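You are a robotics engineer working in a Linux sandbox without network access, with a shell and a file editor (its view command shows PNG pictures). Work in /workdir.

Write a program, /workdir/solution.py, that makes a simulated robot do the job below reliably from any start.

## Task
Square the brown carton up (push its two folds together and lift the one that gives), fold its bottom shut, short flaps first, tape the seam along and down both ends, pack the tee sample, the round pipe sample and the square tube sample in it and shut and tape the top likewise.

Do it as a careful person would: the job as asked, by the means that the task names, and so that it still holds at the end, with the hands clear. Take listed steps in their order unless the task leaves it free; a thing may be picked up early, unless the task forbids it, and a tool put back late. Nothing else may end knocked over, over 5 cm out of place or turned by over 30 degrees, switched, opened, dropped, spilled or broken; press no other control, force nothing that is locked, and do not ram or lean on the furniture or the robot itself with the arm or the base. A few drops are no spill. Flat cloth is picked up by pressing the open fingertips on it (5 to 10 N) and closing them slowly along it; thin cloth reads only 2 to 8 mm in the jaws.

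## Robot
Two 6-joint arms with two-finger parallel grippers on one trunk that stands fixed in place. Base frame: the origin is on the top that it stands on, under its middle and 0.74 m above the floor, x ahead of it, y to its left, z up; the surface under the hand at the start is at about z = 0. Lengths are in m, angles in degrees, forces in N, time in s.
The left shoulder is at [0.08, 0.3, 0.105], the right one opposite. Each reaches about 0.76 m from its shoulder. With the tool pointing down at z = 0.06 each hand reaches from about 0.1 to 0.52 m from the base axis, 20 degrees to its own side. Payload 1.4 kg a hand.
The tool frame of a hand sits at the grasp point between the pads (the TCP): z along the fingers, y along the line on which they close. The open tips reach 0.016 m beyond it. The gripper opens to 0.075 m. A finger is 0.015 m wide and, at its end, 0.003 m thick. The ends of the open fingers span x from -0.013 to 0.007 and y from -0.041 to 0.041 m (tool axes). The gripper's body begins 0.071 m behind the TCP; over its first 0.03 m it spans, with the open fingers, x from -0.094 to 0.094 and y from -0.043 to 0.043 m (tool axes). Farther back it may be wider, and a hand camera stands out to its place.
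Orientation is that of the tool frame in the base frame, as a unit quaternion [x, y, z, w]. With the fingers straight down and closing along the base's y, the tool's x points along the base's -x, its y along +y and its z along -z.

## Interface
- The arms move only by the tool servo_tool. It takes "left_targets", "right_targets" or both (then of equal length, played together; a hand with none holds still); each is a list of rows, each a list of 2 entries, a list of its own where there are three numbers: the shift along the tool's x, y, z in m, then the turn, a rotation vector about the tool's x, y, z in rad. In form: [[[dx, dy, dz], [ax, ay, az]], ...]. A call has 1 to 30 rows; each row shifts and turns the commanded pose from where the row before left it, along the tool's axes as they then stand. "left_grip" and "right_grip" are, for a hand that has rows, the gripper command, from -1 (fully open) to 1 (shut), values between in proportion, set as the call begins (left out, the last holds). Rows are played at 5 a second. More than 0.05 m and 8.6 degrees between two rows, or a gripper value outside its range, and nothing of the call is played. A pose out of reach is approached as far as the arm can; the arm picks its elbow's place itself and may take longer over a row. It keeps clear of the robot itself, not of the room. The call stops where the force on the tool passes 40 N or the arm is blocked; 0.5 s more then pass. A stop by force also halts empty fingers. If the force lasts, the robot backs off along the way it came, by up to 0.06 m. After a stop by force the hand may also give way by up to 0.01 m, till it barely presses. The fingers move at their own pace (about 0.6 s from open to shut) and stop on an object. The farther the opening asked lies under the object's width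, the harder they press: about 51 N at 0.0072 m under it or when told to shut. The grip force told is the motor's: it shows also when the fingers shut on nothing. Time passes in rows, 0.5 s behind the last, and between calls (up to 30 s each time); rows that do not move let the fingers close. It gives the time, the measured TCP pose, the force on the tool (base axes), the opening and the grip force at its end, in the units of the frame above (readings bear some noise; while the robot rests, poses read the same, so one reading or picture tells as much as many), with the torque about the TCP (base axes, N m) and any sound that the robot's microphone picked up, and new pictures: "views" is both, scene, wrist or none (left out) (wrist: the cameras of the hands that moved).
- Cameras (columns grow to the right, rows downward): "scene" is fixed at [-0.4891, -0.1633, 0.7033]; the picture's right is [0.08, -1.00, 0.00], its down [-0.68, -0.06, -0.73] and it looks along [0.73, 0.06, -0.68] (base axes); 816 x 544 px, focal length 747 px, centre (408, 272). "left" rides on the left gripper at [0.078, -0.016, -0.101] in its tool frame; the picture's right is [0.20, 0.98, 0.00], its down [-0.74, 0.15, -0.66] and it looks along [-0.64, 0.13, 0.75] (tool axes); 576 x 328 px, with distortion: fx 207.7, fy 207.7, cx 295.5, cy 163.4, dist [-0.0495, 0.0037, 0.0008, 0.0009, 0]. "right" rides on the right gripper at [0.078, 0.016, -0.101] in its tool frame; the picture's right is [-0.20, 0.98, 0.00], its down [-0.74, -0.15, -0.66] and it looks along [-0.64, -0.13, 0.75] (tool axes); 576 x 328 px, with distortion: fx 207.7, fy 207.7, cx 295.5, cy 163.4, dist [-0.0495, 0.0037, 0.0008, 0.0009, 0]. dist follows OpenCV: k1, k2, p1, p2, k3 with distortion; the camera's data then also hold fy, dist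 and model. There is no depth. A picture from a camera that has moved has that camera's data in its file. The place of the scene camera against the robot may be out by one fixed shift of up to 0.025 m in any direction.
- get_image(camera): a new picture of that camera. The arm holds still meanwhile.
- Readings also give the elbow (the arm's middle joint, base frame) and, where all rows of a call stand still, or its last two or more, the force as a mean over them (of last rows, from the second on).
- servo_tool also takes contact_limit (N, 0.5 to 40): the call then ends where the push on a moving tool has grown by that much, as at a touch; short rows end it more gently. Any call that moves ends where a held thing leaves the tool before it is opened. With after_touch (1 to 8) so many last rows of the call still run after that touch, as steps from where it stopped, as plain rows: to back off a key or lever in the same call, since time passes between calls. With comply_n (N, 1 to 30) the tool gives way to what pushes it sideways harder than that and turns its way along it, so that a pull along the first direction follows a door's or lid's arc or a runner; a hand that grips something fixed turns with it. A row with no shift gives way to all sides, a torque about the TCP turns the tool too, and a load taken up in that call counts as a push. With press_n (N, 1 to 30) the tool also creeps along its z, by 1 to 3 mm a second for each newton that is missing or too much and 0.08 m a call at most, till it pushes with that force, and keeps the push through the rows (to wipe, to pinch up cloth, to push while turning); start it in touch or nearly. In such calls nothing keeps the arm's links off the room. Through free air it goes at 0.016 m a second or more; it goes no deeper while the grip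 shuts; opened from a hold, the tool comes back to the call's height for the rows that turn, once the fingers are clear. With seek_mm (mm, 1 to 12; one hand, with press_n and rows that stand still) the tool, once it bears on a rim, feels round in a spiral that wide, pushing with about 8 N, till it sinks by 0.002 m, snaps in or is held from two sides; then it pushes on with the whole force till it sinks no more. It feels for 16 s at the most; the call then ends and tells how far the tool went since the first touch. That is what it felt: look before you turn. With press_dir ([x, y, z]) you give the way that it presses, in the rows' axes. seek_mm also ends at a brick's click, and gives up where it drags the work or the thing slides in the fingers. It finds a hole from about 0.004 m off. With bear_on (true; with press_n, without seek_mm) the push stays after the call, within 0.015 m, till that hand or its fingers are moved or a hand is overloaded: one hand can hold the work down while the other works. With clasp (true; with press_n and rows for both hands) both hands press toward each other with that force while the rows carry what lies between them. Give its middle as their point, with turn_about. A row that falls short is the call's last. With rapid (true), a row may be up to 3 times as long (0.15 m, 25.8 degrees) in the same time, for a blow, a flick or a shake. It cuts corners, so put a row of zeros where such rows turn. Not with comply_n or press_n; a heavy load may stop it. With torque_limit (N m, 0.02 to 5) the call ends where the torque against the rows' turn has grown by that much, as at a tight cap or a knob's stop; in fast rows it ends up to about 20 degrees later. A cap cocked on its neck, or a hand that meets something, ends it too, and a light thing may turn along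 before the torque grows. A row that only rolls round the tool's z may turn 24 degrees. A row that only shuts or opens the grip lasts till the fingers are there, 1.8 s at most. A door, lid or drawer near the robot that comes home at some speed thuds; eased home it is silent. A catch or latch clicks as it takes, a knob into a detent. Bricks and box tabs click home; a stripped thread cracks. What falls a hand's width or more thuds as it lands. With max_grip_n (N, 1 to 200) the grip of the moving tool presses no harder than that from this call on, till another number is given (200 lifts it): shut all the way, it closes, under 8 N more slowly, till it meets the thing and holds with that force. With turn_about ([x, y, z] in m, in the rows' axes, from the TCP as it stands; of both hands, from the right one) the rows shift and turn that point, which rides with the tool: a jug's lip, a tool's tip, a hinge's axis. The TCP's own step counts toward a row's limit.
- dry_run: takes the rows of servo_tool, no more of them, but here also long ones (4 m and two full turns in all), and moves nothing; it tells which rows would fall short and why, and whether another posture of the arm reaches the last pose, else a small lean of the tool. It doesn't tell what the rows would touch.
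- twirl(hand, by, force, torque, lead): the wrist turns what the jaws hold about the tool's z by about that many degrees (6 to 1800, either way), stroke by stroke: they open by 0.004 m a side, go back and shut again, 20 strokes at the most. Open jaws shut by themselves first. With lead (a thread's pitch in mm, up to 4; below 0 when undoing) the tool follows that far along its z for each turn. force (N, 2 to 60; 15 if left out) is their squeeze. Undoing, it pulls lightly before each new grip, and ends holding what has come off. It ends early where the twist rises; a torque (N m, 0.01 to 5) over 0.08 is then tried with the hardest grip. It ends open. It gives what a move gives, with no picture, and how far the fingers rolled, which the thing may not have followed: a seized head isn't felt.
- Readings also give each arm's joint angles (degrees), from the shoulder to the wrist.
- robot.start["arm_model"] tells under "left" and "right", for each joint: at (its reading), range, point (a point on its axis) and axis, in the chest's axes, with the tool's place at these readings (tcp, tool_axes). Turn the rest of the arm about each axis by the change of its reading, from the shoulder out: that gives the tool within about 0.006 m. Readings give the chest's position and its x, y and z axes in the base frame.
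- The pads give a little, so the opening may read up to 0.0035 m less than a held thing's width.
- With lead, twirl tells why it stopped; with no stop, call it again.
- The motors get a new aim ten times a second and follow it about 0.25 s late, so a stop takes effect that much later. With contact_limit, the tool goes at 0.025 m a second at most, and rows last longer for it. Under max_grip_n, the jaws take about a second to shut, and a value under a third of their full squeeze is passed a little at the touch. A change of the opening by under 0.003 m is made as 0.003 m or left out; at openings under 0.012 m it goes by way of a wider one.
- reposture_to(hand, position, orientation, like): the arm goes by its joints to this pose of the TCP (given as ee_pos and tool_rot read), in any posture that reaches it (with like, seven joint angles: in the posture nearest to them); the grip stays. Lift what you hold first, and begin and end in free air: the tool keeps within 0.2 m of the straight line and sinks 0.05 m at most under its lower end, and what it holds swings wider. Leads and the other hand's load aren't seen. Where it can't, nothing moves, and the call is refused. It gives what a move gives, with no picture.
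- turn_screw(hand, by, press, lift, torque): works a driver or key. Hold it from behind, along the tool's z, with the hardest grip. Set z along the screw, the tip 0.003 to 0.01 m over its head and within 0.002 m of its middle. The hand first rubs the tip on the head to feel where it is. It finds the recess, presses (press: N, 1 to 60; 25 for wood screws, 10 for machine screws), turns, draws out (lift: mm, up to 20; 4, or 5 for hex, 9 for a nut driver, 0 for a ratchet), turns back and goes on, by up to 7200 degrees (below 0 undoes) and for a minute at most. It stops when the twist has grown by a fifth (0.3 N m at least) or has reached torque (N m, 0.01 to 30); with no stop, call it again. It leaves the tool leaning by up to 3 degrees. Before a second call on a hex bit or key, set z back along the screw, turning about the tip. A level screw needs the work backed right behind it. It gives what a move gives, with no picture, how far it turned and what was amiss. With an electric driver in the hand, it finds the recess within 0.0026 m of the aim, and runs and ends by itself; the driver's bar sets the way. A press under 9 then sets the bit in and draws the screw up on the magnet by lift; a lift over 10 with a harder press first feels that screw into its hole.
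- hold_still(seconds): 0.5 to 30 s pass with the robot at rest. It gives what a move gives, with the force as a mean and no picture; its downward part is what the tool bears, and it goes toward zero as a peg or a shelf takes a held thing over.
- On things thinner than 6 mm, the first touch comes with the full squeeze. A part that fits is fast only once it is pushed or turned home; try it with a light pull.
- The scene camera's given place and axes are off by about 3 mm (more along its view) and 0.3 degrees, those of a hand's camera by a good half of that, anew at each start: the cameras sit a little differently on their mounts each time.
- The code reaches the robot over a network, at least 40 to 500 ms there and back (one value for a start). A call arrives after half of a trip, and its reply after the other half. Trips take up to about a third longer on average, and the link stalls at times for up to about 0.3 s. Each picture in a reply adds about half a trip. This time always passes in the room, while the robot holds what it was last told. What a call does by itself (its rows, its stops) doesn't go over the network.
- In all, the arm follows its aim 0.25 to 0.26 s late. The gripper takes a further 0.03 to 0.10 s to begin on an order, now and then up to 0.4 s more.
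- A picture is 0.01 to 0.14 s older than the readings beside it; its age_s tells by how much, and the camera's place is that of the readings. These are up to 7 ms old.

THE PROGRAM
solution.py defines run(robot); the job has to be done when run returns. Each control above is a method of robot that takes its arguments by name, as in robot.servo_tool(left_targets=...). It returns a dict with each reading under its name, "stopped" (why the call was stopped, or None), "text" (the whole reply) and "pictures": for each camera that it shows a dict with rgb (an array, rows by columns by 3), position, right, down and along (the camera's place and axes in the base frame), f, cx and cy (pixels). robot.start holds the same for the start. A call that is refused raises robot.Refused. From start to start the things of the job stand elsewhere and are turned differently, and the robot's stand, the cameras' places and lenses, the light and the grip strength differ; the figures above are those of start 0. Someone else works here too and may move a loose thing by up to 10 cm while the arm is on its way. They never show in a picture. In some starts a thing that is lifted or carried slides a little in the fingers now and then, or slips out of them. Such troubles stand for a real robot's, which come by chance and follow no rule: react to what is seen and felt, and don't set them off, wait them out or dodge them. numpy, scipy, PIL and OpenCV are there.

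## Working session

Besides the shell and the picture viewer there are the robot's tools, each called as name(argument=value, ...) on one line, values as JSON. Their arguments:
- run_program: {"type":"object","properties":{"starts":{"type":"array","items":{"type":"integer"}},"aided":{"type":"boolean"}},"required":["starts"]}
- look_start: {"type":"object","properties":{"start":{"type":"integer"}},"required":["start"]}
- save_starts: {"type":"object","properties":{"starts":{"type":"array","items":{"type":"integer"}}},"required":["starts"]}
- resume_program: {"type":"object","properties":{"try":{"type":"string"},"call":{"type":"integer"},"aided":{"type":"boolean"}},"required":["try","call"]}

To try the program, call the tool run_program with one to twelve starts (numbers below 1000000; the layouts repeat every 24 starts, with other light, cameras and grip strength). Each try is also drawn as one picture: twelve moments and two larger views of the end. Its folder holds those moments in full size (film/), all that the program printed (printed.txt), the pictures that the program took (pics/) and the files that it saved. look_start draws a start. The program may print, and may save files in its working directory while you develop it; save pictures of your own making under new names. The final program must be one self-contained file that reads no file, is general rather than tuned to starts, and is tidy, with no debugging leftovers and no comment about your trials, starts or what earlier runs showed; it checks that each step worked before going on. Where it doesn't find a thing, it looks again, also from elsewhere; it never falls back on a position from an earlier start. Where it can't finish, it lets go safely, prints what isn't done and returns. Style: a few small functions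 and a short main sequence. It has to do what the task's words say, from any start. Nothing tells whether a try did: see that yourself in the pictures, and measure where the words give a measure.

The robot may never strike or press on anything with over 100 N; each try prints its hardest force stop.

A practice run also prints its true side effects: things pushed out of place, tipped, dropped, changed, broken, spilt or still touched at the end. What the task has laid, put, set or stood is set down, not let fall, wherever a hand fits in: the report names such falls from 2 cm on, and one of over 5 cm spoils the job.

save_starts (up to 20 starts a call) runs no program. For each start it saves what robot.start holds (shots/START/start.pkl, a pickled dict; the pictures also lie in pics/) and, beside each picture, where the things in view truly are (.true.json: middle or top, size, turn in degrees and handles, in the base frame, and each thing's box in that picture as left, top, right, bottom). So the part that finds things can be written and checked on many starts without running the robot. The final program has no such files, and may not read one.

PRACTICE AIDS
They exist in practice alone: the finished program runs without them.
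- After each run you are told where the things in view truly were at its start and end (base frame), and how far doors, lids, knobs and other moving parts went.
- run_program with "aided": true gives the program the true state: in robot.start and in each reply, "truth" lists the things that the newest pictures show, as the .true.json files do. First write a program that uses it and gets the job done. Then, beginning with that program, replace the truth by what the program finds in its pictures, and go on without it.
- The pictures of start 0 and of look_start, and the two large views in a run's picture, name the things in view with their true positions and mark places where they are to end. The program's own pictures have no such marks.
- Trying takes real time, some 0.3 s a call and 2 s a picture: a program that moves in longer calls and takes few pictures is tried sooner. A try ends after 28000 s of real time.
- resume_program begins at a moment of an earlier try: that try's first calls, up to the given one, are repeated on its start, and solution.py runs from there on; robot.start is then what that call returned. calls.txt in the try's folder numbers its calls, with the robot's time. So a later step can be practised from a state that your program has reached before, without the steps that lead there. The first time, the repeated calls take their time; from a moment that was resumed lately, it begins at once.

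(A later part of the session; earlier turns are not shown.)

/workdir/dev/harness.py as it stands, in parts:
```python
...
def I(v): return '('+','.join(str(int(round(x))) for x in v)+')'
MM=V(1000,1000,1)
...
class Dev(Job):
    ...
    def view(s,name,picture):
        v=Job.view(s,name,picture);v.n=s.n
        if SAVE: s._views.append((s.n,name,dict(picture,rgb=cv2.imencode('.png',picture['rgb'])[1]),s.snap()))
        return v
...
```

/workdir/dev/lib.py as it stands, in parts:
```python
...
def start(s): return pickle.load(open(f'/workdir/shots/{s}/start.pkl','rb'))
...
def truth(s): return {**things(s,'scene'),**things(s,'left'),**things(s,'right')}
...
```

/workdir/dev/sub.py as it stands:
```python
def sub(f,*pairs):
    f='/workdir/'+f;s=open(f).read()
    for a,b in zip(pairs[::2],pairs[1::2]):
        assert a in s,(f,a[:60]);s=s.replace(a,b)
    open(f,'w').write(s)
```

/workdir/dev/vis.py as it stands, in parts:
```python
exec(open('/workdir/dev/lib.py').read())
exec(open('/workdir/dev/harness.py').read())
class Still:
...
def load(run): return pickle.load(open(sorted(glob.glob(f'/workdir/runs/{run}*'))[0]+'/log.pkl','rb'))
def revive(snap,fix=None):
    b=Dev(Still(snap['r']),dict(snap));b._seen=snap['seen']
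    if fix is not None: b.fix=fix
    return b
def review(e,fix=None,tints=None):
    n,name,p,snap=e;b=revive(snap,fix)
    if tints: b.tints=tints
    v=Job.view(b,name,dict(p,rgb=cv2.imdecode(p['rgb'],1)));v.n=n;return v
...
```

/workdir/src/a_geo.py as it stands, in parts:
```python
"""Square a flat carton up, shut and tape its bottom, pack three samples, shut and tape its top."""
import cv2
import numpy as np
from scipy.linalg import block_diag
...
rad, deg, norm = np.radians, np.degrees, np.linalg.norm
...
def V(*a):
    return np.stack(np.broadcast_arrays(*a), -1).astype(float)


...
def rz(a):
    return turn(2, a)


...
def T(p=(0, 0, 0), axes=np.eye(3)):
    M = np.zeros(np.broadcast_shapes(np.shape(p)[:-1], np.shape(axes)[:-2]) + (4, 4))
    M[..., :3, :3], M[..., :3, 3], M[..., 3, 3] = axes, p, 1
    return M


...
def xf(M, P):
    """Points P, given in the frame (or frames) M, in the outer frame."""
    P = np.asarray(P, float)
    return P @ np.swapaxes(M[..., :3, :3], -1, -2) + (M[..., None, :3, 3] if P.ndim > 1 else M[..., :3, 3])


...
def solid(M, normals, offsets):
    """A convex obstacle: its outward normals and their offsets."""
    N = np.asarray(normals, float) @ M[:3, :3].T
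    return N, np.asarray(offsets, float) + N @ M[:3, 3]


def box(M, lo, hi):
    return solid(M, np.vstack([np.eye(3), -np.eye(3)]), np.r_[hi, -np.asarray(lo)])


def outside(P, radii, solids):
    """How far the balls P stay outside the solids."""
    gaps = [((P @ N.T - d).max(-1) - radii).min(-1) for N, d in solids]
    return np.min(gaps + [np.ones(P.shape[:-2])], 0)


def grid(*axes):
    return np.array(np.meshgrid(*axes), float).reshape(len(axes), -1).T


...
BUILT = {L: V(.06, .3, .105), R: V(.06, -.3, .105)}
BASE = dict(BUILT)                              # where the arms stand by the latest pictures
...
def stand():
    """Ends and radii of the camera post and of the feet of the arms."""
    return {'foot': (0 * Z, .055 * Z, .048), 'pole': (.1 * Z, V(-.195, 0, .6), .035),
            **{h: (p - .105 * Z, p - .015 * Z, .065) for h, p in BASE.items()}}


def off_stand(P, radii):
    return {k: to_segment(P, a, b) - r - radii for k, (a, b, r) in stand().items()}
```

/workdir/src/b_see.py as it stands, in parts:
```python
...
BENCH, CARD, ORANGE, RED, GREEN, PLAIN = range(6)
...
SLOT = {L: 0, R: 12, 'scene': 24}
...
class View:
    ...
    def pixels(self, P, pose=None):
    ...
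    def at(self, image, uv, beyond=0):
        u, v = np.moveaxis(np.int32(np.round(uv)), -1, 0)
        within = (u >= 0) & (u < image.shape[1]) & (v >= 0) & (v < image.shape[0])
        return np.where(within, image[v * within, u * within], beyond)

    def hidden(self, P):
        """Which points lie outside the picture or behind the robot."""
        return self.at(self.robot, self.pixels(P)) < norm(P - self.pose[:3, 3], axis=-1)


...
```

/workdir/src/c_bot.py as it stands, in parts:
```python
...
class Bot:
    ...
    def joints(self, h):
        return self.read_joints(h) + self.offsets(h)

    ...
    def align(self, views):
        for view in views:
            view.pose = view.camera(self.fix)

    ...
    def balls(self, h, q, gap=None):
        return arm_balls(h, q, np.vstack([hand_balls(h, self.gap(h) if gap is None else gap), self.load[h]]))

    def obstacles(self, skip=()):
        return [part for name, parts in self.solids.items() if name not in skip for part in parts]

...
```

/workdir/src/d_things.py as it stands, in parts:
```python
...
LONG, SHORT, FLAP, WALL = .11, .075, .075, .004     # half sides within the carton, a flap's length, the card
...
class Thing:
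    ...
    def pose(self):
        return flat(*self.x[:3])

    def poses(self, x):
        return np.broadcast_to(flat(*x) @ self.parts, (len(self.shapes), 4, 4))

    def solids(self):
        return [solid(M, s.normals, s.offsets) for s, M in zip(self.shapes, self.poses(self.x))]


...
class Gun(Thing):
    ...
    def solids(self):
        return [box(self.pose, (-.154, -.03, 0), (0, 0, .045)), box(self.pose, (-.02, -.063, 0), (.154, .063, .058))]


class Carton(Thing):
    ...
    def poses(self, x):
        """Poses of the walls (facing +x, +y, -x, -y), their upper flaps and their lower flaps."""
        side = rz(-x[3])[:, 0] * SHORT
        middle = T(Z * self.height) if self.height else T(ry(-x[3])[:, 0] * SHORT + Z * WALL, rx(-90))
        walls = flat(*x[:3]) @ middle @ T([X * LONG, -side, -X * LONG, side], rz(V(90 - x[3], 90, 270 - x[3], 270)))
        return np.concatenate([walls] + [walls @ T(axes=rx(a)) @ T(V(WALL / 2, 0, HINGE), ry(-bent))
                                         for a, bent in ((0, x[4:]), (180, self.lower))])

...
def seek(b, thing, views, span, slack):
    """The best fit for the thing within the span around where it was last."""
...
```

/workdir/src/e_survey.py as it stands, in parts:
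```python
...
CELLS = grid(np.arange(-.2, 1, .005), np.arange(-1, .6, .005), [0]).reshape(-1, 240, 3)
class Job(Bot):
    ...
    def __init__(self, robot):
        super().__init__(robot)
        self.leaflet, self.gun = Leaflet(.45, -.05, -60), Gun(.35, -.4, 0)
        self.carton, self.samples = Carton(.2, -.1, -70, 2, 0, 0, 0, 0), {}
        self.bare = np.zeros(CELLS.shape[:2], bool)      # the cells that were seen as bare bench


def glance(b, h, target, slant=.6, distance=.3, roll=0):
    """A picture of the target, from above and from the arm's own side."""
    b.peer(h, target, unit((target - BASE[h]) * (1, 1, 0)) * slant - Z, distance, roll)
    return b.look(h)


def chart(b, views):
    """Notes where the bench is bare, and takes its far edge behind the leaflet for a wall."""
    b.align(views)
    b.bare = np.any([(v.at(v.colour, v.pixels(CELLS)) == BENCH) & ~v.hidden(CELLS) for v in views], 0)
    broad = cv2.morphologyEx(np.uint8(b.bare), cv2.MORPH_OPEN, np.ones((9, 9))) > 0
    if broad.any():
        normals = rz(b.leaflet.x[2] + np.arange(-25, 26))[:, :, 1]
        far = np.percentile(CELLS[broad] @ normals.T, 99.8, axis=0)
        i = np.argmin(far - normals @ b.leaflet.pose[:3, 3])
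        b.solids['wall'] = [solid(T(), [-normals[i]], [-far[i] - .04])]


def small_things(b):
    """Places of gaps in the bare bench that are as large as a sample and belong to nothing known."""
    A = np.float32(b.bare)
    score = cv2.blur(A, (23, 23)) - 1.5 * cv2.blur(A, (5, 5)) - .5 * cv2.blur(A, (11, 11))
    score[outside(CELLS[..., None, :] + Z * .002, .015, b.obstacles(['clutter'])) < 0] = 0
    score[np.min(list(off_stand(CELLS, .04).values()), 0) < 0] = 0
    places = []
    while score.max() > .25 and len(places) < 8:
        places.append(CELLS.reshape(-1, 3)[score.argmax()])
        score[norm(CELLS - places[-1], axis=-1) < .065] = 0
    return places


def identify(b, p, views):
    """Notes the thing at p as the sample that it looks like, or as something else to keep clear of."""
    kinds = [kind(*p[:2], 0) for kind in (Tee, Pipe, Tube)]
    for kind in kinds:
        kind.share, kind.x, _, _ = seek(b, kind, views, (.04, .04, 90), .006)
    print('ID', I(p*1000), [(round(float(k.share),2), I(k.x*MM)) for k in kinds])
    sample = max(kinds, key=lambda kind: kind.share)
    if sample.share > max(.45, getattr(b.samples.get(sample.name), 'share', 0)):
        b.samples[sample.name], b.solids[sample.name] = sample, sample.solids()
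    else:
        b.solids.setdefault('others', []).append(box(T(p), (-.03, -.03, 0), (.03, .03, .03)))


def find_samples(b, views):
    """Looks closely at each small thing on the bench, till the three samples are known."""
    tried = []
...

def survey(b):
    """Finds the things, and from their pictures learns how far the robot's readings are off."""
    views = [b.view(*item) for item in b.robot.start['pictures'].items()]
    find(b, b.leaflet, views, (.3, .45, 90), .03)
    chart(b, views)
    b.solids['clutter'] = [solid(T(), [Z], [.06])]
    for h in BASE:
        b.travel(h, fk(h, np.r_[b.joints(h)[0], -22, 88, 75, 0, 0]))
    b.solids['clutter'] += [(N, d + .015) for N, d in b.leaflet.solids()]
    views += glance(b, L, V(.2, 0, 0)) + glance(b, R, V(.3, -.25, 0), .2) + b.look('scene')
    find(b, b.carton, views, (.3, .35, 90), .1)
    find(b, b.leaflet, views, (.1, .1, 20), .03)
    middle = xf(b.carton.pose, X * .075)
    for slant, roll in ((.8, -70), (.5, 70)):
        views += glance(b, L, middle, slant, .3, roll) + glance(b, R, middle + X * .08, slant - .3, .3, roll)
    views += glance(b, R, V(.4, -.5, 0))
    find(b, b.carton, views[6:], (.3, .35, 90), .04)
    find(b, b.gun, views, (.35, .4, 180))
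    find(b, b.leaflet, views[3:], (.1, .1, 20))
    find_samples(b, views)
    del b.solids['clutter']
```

View /workdir/viz/a.png

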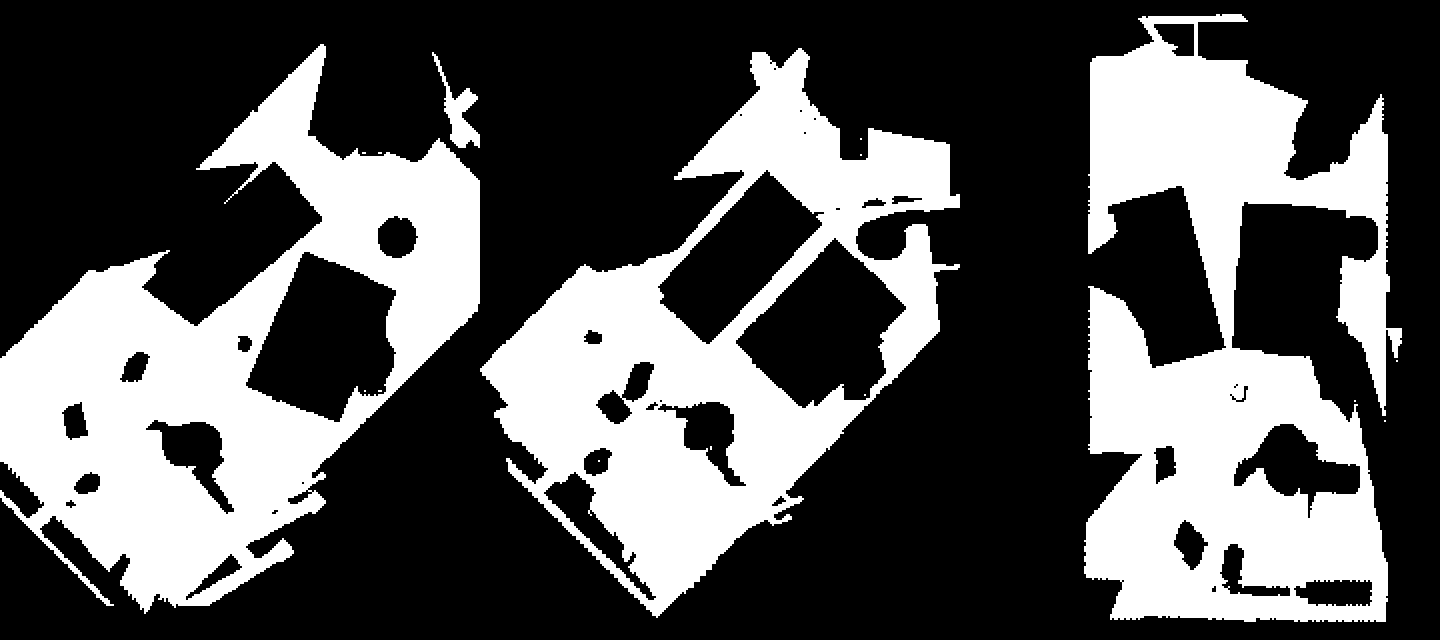

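```bash
cd /workdir; python3 - <<'E'
exec(open('dev/sub.py').read())
s=open('src/e_survey.py').read()
a=s.index('def chart');z=s.index('def survey')
s=s[:a]+'''def chart(b, views):
    """Notes where the bench is bare, and takes its far edge behind the leaflet for a wall."""
    b.align(views)
    b.bare = np.any([(v.at(v.colour, v.pixels(CELLS)) == BENCH) & ~v.hidden(CELLS) for v in views], 0)
    broad = cv2.morphologyEx(np.uint8(b.bare), cv2.MORPH_OPEN, np.ones((9, 9))) > 0
    if broad.any():
        normals = rz(b.leaflet.x[2] + np.arange(-25, 26))[:, :, 1]
        far = np.percentile(CELLS[broad] @ normals.T, 99.8, axis=0)
        i = np.argmin(far - normals @ b.leaflet.pose[:3, 3])
        P, r, _, _ = b.balls(L, b.first)
        b.solids['wall'] = [solid(T(), [-normals[i]], [-max(far[i] - .03, (P @ normals[i] + r).max() + .002)])]


def small_things(b, views):
    """Places where something as large as a sample stands on the open bench and belongs to nothing known."""
    P = CELLS + Z * .018
    seen = np.array([~v.hidden(P) for v in views])
    full = seen & [v.at(v.colour, v.pixels(P)) != BENCH for v in views]
    known = outside(CELLS[..., None, :] + Z * .002, .008, b.obstacles(['clutter', 'others', 'wall'])) < 0
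    known |= np.min(list(off_stand(CELLS, .05).values()), 0) < 0
    ring = np.float32(abs(norm(grid(*[np.arange(-14, 15)] * 2), axis=1) - 12.5) < 2).reshape(29, 29)
    rough = cv2.filter2D(np.float32(~b.bare & ~known), -1, ring / ring.sum())
    score = cv2.blur(np.float32(full.sum(0) / (seen.sum(0) + .5) * ~known), (7, 7)) - 2 * rough
    score[known | (norm(CELLS - BASE[R], axis=-1) > .9)] = 0
    places = []
    while score.max() > .3 and len(places) < 6:
        places.append(CELLS.reshape(-1, 3)[score.argmax()])
        score[norm(CELLS - places[-1], axis=-1) < .065] = 0
    return places


def identify(b, p, views):
    """Notes the thing at p as the sample that it looks like, if any."""
    kinds = [kind(*p[:2], 0) for kind in (Tee, Pipe, Tube)]
    for kind in kinds:
        kind.share, kind.x, _, _ = seek(b, kind, views, (.04, .04, 90), .006)
    sample = max(kinds, key=lambda kind: kind.share)
    if sample.share > max(.5, getattr(b.samples.get(sample.name), 'share', 0)):
        b.samples[sample.name], b.solids[sample.name] = sample, sample.solids()


def find_samples(b, views):
    """Looks closely at each small thing on the bench, till the three samples are known."""
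    tried = []
    for spot in ((.6, -.25), (.45, -.55), (.65, -.45), (.35, -.15), (.25, -.6)):
        with suppress(Trouble):
            views = views + glance(b, R, V(*spot, 0), .5)
        chart(b, views)
        for p in small_things(b, views):
            if len(b.samples) < 3 and all(norm(p - q) > .03 for q in tried):
                tried.append(p)
                with suppress(Trouble):
                    identify(b, p, glance(b, R, p, .5, .22) + views[-1:])
        if len(b.samples) == 3:
            break
    b.solids['others'] = [box(T(p), (-.03, -.03, 0), (.03, .03, .03)) for p in small_things(b, views)]


'''+s[z:]
open('src/e_survey.py','w').write(s)
sub('src/e_survey.py',"        self.bare =","        self.first = self.joints(L)\n        self.bare =")
sub('src/a_geo.py','import cv2\n','from contextlib import suppress\n\nimport cv2\n')
open('dev/harness.py','a').write('''_identify=identify
def identify(b,p,views):
    _identify(b,p,views);print('#ID',I(p*1000),[(k[:3],round(float(t.share),2),I(t.x*MM)) for k,t in b.samples.items()])
''')
E
cat > /tmp/t.py <<'E'
exec(open('/workdir/dev/vis.py').read())
LY=pickle.load(open('/workdir/dev/layouts.pkl','rb'))
ims=[]
for k in(0,16,19,22):
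    D=load(f'066_start{k}');b=revive(D['marks']['end']);b.first=Dev(Still(start(k))).joints(L);b=revive(dict(D['marks']['end'],first=b.first))
    for n in list(b.solids):
        if 'sample' in n: del b.solids[n]
    views=[review(e,b.fix,b.tints) for e in D['views'][:12]]
    BASE.update({h:BUILT[h]+b.fix[SLOT[h]+6:][:3] for h in BASE})
    chart(b,views);print(k,b.solids['wall'],[I(p*1000) for p in small_things(b,views)],[I(v[:2]*1000) for n,v in LY[k].items() if 'sam' in n or 'ins' in n])
E
python3 /tmp/t.py
```

```text
0 [(array([[-0.6953, -0.7187,  0.    ]]), array([-0.4983]))] ['(605,20,0)', '(560,70,0)', '(610,-170,0)', '(700,-200,0)', '(785,-380,0)', '(565,-700,0)'] ['(693,-204)', '(582,-170)', '(753,-380)', '(697,-477)']
16 [(array([[-0.7016, -0.7125,  0.    ]]), array([-0.4795]))] ['(650,-325,0)', '(795,-455,0)', '(765,-605,0)', '(390,-260,0)', '(620,-135,0)', '(350,-755,0)'] ['(648,-331)', '(385,-269)', '(789,-465)']
19 [(array([[-0.703 , -0.7112,  0.    ]]), array([-0.4925]))] ['(710,-250,0)', '(695,-545,0)', '(595,-135,0)', '(595,-350,0)', '(550,-190,0)', '(560,-850,0)'] ['(660,-415)', '(717,-244)', '(590,-347)']
22 [(array([[-1.    , -0.0031,  0.    ]]), array([-0.6427]))] ['(410,-755,0)', '(590,-290,0)', '(300,-605,0)', '(290,-370,0)', '(475,-560,0)', '(575,-225,0)'] ['(478,-554)', '(296,-379)', '(408,-726)']
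```

```bash
cd /workdir; python3 - <<'E'
exec(open('dev/sub.py').read())
sub('src/e_survey.py','''def small_things(b, views):''','''def covered(view, things):
    """The pixels in which these things stand."""
    image = np.zeros(view.colour.shape, np.uint8)
    for thing in things:
        for shape, M in zip(thing.shapes, thing.poses(thing.x)):
            corners = cv2.convexHull(np.int32(view.pixels(xf(M, shape.points))))
            cv2.polylines(cv2.fillConvexPoly(image, corners, 1), [corners], True, 1, 7)
    return image > 0


def small_things(b, views):''',
"seen = np.array([~v.hidden(P) for v in views])","seen = np.array([~v.hidden(P) & ~v.at(covered(v, (b.leaflet, b.gun, b.carton)), v.pixels(P), True) for v in views])")
E
python3 /tmp/t.py
```

```text
0 [(array([[-0.6953, -0.7187,  0.    ]]), array([-0.4983]))] ['(610,-170,0)', '(700,-200,0)', '(785,-380,0)', '(565,-700,0)', '(710,-485,0)', '(635,-620,0)'] ['(693,-204)', '(582,-170)', '(753,-380)', '(697,-477)']
16 [(array([[-0.7016, -0.7125,  0.    ]]), array([-0.4795]))] ['(650,-325,0)', '(765,-605,0)', '(795,-455,0)', '(390,-260,0)', '(350,-755,0)', '(890,-565,0)'] ['(648,-331)', '(385,-269)', '(789,-465)']
19 [(array([[-0.703 , -0.7112,  0.    ]]), array([-0.4925]))] ['(710,-250,0)', '(695,-545,0)', '(590,-350,0)', '(560,-850,0)', '(540,-785,0)', '(660,-410,0)'] ['(660,-415)', '(717,-244)', '(590,-347)']
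22 [(array([[-1.    , -0.0031,  0.    ]]), array([-0.6427]))] ['(410,-755,0)', '(300,-605,0)', '(290,-370,0)', '(475,-560,0)', '(305,-750,0)', '(315,-815,0)'] ['(478,-554)', '(296,-379)', '(408,-726)']
```

```bash
cd /workdir; python3 - <<'E'
exec(open('dev/sub.py').read())
sub('src/e_survey.py',"    score[known | (norm(CELLS - BASE[R], axis=-1) > .9)] = 0\n","    score[known | (norm(CELLS - BASE[R], axis=-1) > .9) | (cv2.blur(np.float32(b.bare), (9, 9)) > .95)] = 0\n","len(places) < 6","len(places) < 8")
E
python3 /tmp/t.py
```

```text
0 [(array([[-0.6953, -0.7187,  0.    ]]), array([-0.4983]))] ['(610,-170,0)', '(700,-200,0)', '(785,-380,0)', '(710,-485,0)', '(580,-710,0)', '(565,-350,0)', '(720,-385,0)', '(155,-460,0)'] ['(693,-204)', '(582,-170)', '(753,-380)', '(697,-477)']
16 [(array([[-0.7016, -0.7125,  0.    ]]), array([-0.4795]))] ['(650,-325,0)', '(765,-605,0)', '(795,-455,0)', '(390,-260,0)', '(350,-755,0)', '(610,-150,0)', '(-200,200,0)', '(680,-795,0)'] ['(648,-331)', '(385,-269)', '(789,-465)']
19 [(array([[-0.703 , -0.7112,  0.    ]]), array([-0.4925]))] ['(710,-250,0)', '(695,-545,0)', '(590,-350,0)', '(660,-410,0)', '(565,-855,0)', '(855,-550,0)', '(535,-195,0)', '(135,80,0)'] ['(660,-415)', '(717,-244)', '(590,-347)']
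22 [(array([[-1.    , -0.0031,  0.    ]]), array([-0.6427]))] ['(410,-755,0)', '(300,-605,0)', '(290,-370,0)', '(475,-560,0)', '(305,-750,0)', '(315,-815,0)', '(420,-690,0)', '(595,-835,0)'] ['(478,-554)', '(296,-379)', '(408,-726)']
```

```bash
cd /workdir; grep -n -A3 "def down" dev/base.py old2/*.py | head -12
python3 - <<'E'
exec(open('/workdir/dev/lib.py').read())
for n,t in truth(0).items():
    if 'carton' not in n: print(n,{k:v for k,v in t.items() if k not in('name','box')})
E
grep -h -E "^#|th[0-9]" runs/031*/printed.txt | head -20 | cut -c1-200; ls runs | tail -50 | tr '\n' ' '
```

```text
dev/base.py:43:def down(yaw=0,out=0,side=0):
dev/base.py-44-    """tool pointing down, its -x toward yaw, fingers leaning out along -x and to the left"""
dev/base.py-45-    return rz(yaw)@ry(-out)@rx(side)@np.diag([-1.,1,-1])
dev/base.py-46-def lerp(A,B,t): return T(A[:3,3]+(B[:3,3]-A[:3,3])*t,A[:3,:3]@rot(rotvec(A[:3,:3].T@B[:3,:3])*t))
--
old2/a_geo.py:91:def down(yaw=0):
old2/a_geo.py-92-    """Axes of a tool that points down, with its -x toward yaw."""
old2/a_geo.py-93-    return rz(yaw) @ np.diag([-1., 1, -1])
old2/a_geo.py-94-
tee sample {'centre': [0.693, -0.204, 0.018], 'size': [0.08, 0.048, 0.036], 'yaw': -148.0, 'tilt': 0, 'foot_top_z': [0.0, 0.036]}
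round pipe sample {'centre': [0.582, -0.17, 0.019], 'size': [0.048, 0.048, 0.038], 'yaw': -133.0, 'tilt': 0, 'foot_top_z': [0.0, 0.038]}
square tube sample {'centre': [0.753, -0.38, 0.015], 'size': [0.09, 0.03, 0.03], 'yaw': 40.0, 'tilt': 0, 'foot_top_z': [0.0, 0.03]}
red tape gun {'centre': [0.401, -0.41, 0.029], 'size': [0.307, 0.125, 0.058], 'yaw': 50.0, 'tilt': 0, 'foot_top_z': [0.0, 0.058], 'handles': [[0.354, -0.492, 0.029]]}
leaflet {'centre': [0.404, 0.04, 0.133], 'size': [0.42, 0.193, 0.265], 'yaw': -44.0, 'tilt': 0, 'foot_top_z': [0.0, 0.265]}
insulating tape {'centre': [0.697, -0.477, 0.01], 'size': [0.062, 0.062, 0.019], 'yaw': -51.0, 'tilt': 0, 'foot_top_z': [0.0, 0.019]}
#85 hold t144 |r p(208,-103,96) e(2,-6,3) a(-1,-1,0) F(2,-1,5) g0 W135.0 B3/-0/0/-1 T2/-0/?/0 C(216,-84,2)y-69t0
#86 hold t150 |r p(208,-103,95) e(2,-6,3) a(-1,-1,0) F(2,-2,5) g0 W135.0 B3/-0/0/-1 T2/-0/?/0 C(216,-84,2)y-70t0
#87 back130 t152 |r p(218,-127,127) e(2,-3,3) a(-1,-1,0) F(-2,1,-4) g0 W118.2 B1/-0/0/-1 T1/-0/?/0 C(214,-82,2)y-69t0
#88 back115 t153 |r p(227,-156,147) e(-1,-1,2) a(0,0,0) F(-1,1,-3) g0 W103.6 B1/-0/0/-1 T1/-0/?/0 C(214,-82,2)y-69t0
#89 back100 t155 |r p(239,-190,159) e(-2,-1,2) a(0,0,0) F(2,6,3) g0 W92.7 B1/-0/0/-1 T1/-0/?/0 C(214,-82,2)y-69t0
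#90 back85 t156 |r p(253,-227,161) e(-2,0,2) a(0,0,0) F(2,4,5) g0 W92.5 B1/-0/0/-1 T1/-0/?/0 C(214,-82,2)y-69t0
#91 wait t158 |r p(264,-256,181) e(-2,-1,3) a(0,-1,0) F(0,1,-3) g0 W92.5 B1/-0/0/-1 T1/-0/?/0 C(214,-82,2)y-69t0
#92 pre t162 |r p(231,-232,73) e(-1,-1,-1) a(0,0,0) F(1,1,2) g0 W92.5 B1/-0/0/-1 T1/-0/?/0 C(214,-82,2)y-69t0
#93 pre t168 |l p(134,48,74) e(-1,-3,3) a(-1,1,0) F(-4,1,-3) g0 W92.5 B1/-0/0/-1 T1/-0/?/0 C(214,-82,2)y-69t0
#94 in t170 |l p(142,28,72) e(-1,0,0) a(0,0,0) F(-3,5,-2) g0 |r p(224,-208,71) e(0,0,-3) a(0,0,0) F(5,-4,2) g0 W92.5 B1/-0/0/-1 T1/-0/?/0 C(214,-82,2)y-69t0
#95 clasp t171 |l p(150,22,77) e(7,-6,5) a(-2,-1,1) F(-4,8,-2) g0 |r p(220,-204,72) e(-3,4,-1) a(1,1,0) F(4,-5,1) g0 W89.6 B1/-0/0/-1 T1/-0/?/0 C(214,-81,2)y-70t0
#96 slide t175 |l p(208,-96,77) e(4,1,6) a(-1,-1,1) F(-5,12,-1) g0 |r p(306,-318,68) e(-7,1,-3) a(-1,3,0) F(-1,1,0) g0 W81.7 B1/1/0/-1 T1/?/?/0 C(279,-184,2)y-66t0
#97 lift t176 |l p(210,-96,87) e(6,0,-10) a(1,0,1) F(-2,5,-6) g0 |r p(308,-318,90) e(-5,0,-6) a(0,2,0) F(2,-2,-4) g0 W78.8 B1/1/0/-1 T1/?/?/0 C(279,-186,16)y-66t5
#98 lift t177 |l p(211,-96,111) e(7,0,-11) a(1,0,2) F(-1,6,-5) g0 |r p(308,-318,115) e(-5,1,-6) a(0,2,0) F(3,-2,-4) g0 W78.0 B1/1/0/-1 T1/?/?/0 C(271,-189,37)y-66t14
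#99 lift t179 |l p(217,-105,147) e(13,-9,0) a(-1,-2,2) F(0,2,-4) g0 |r p(301,-310,143) e(-12,8,-3) a(3,4,0) F(1,-1,-5) g0 W60.3 B1/1/0/-1 T1/?/?/0 C(277,-179,39)y-68t19
#100 lift t180 |l p(220,-110,175) e(17,-14,4) a(-3,-3,2) F(1,1,-4) g0 |r p(299,-308,170) e(-14,11,-1) a(3,4,0) F(0,0,-4) g0 W56.8 B1/1/0/-1 T1/?/?/0 C(276,-177,45)y-68t23
#101 lift t182 |l p(222,-112,202) e(18,-16,5) a(-3,-3,2) F(0,1,-4) g0 |r p(302,-307,200) e(-11,12,3) a(3,3,0) F(-3,3,-4) g0 W79.0 B1/1/0/-1 T1/-0/?/0 C(268,-156,2)y-71t0
028_start12 029_start12 030_start12 031_start12 032_start12 033_start12 034_start12 035_start12 036_start12 037_start12 038_start12 039_start12 040_start12 041_start12 042_start12 043_start12 044_start12 045_start12 046_start12 047_start12 048_start12 049_start12 050_start12 051_start12 052_start12 053_start12 054_start12 055_start12 056_start12 057_start12 058_start12 059_start12 060_start12 061_start12 062_start12 064_start0 064_start12 064_start13 064_start34 065_start0 065_start1 065_start12 065_start19 065_start22 065_start23 066_start0 066_start12 066_start16 066_start19 066_start22 
```

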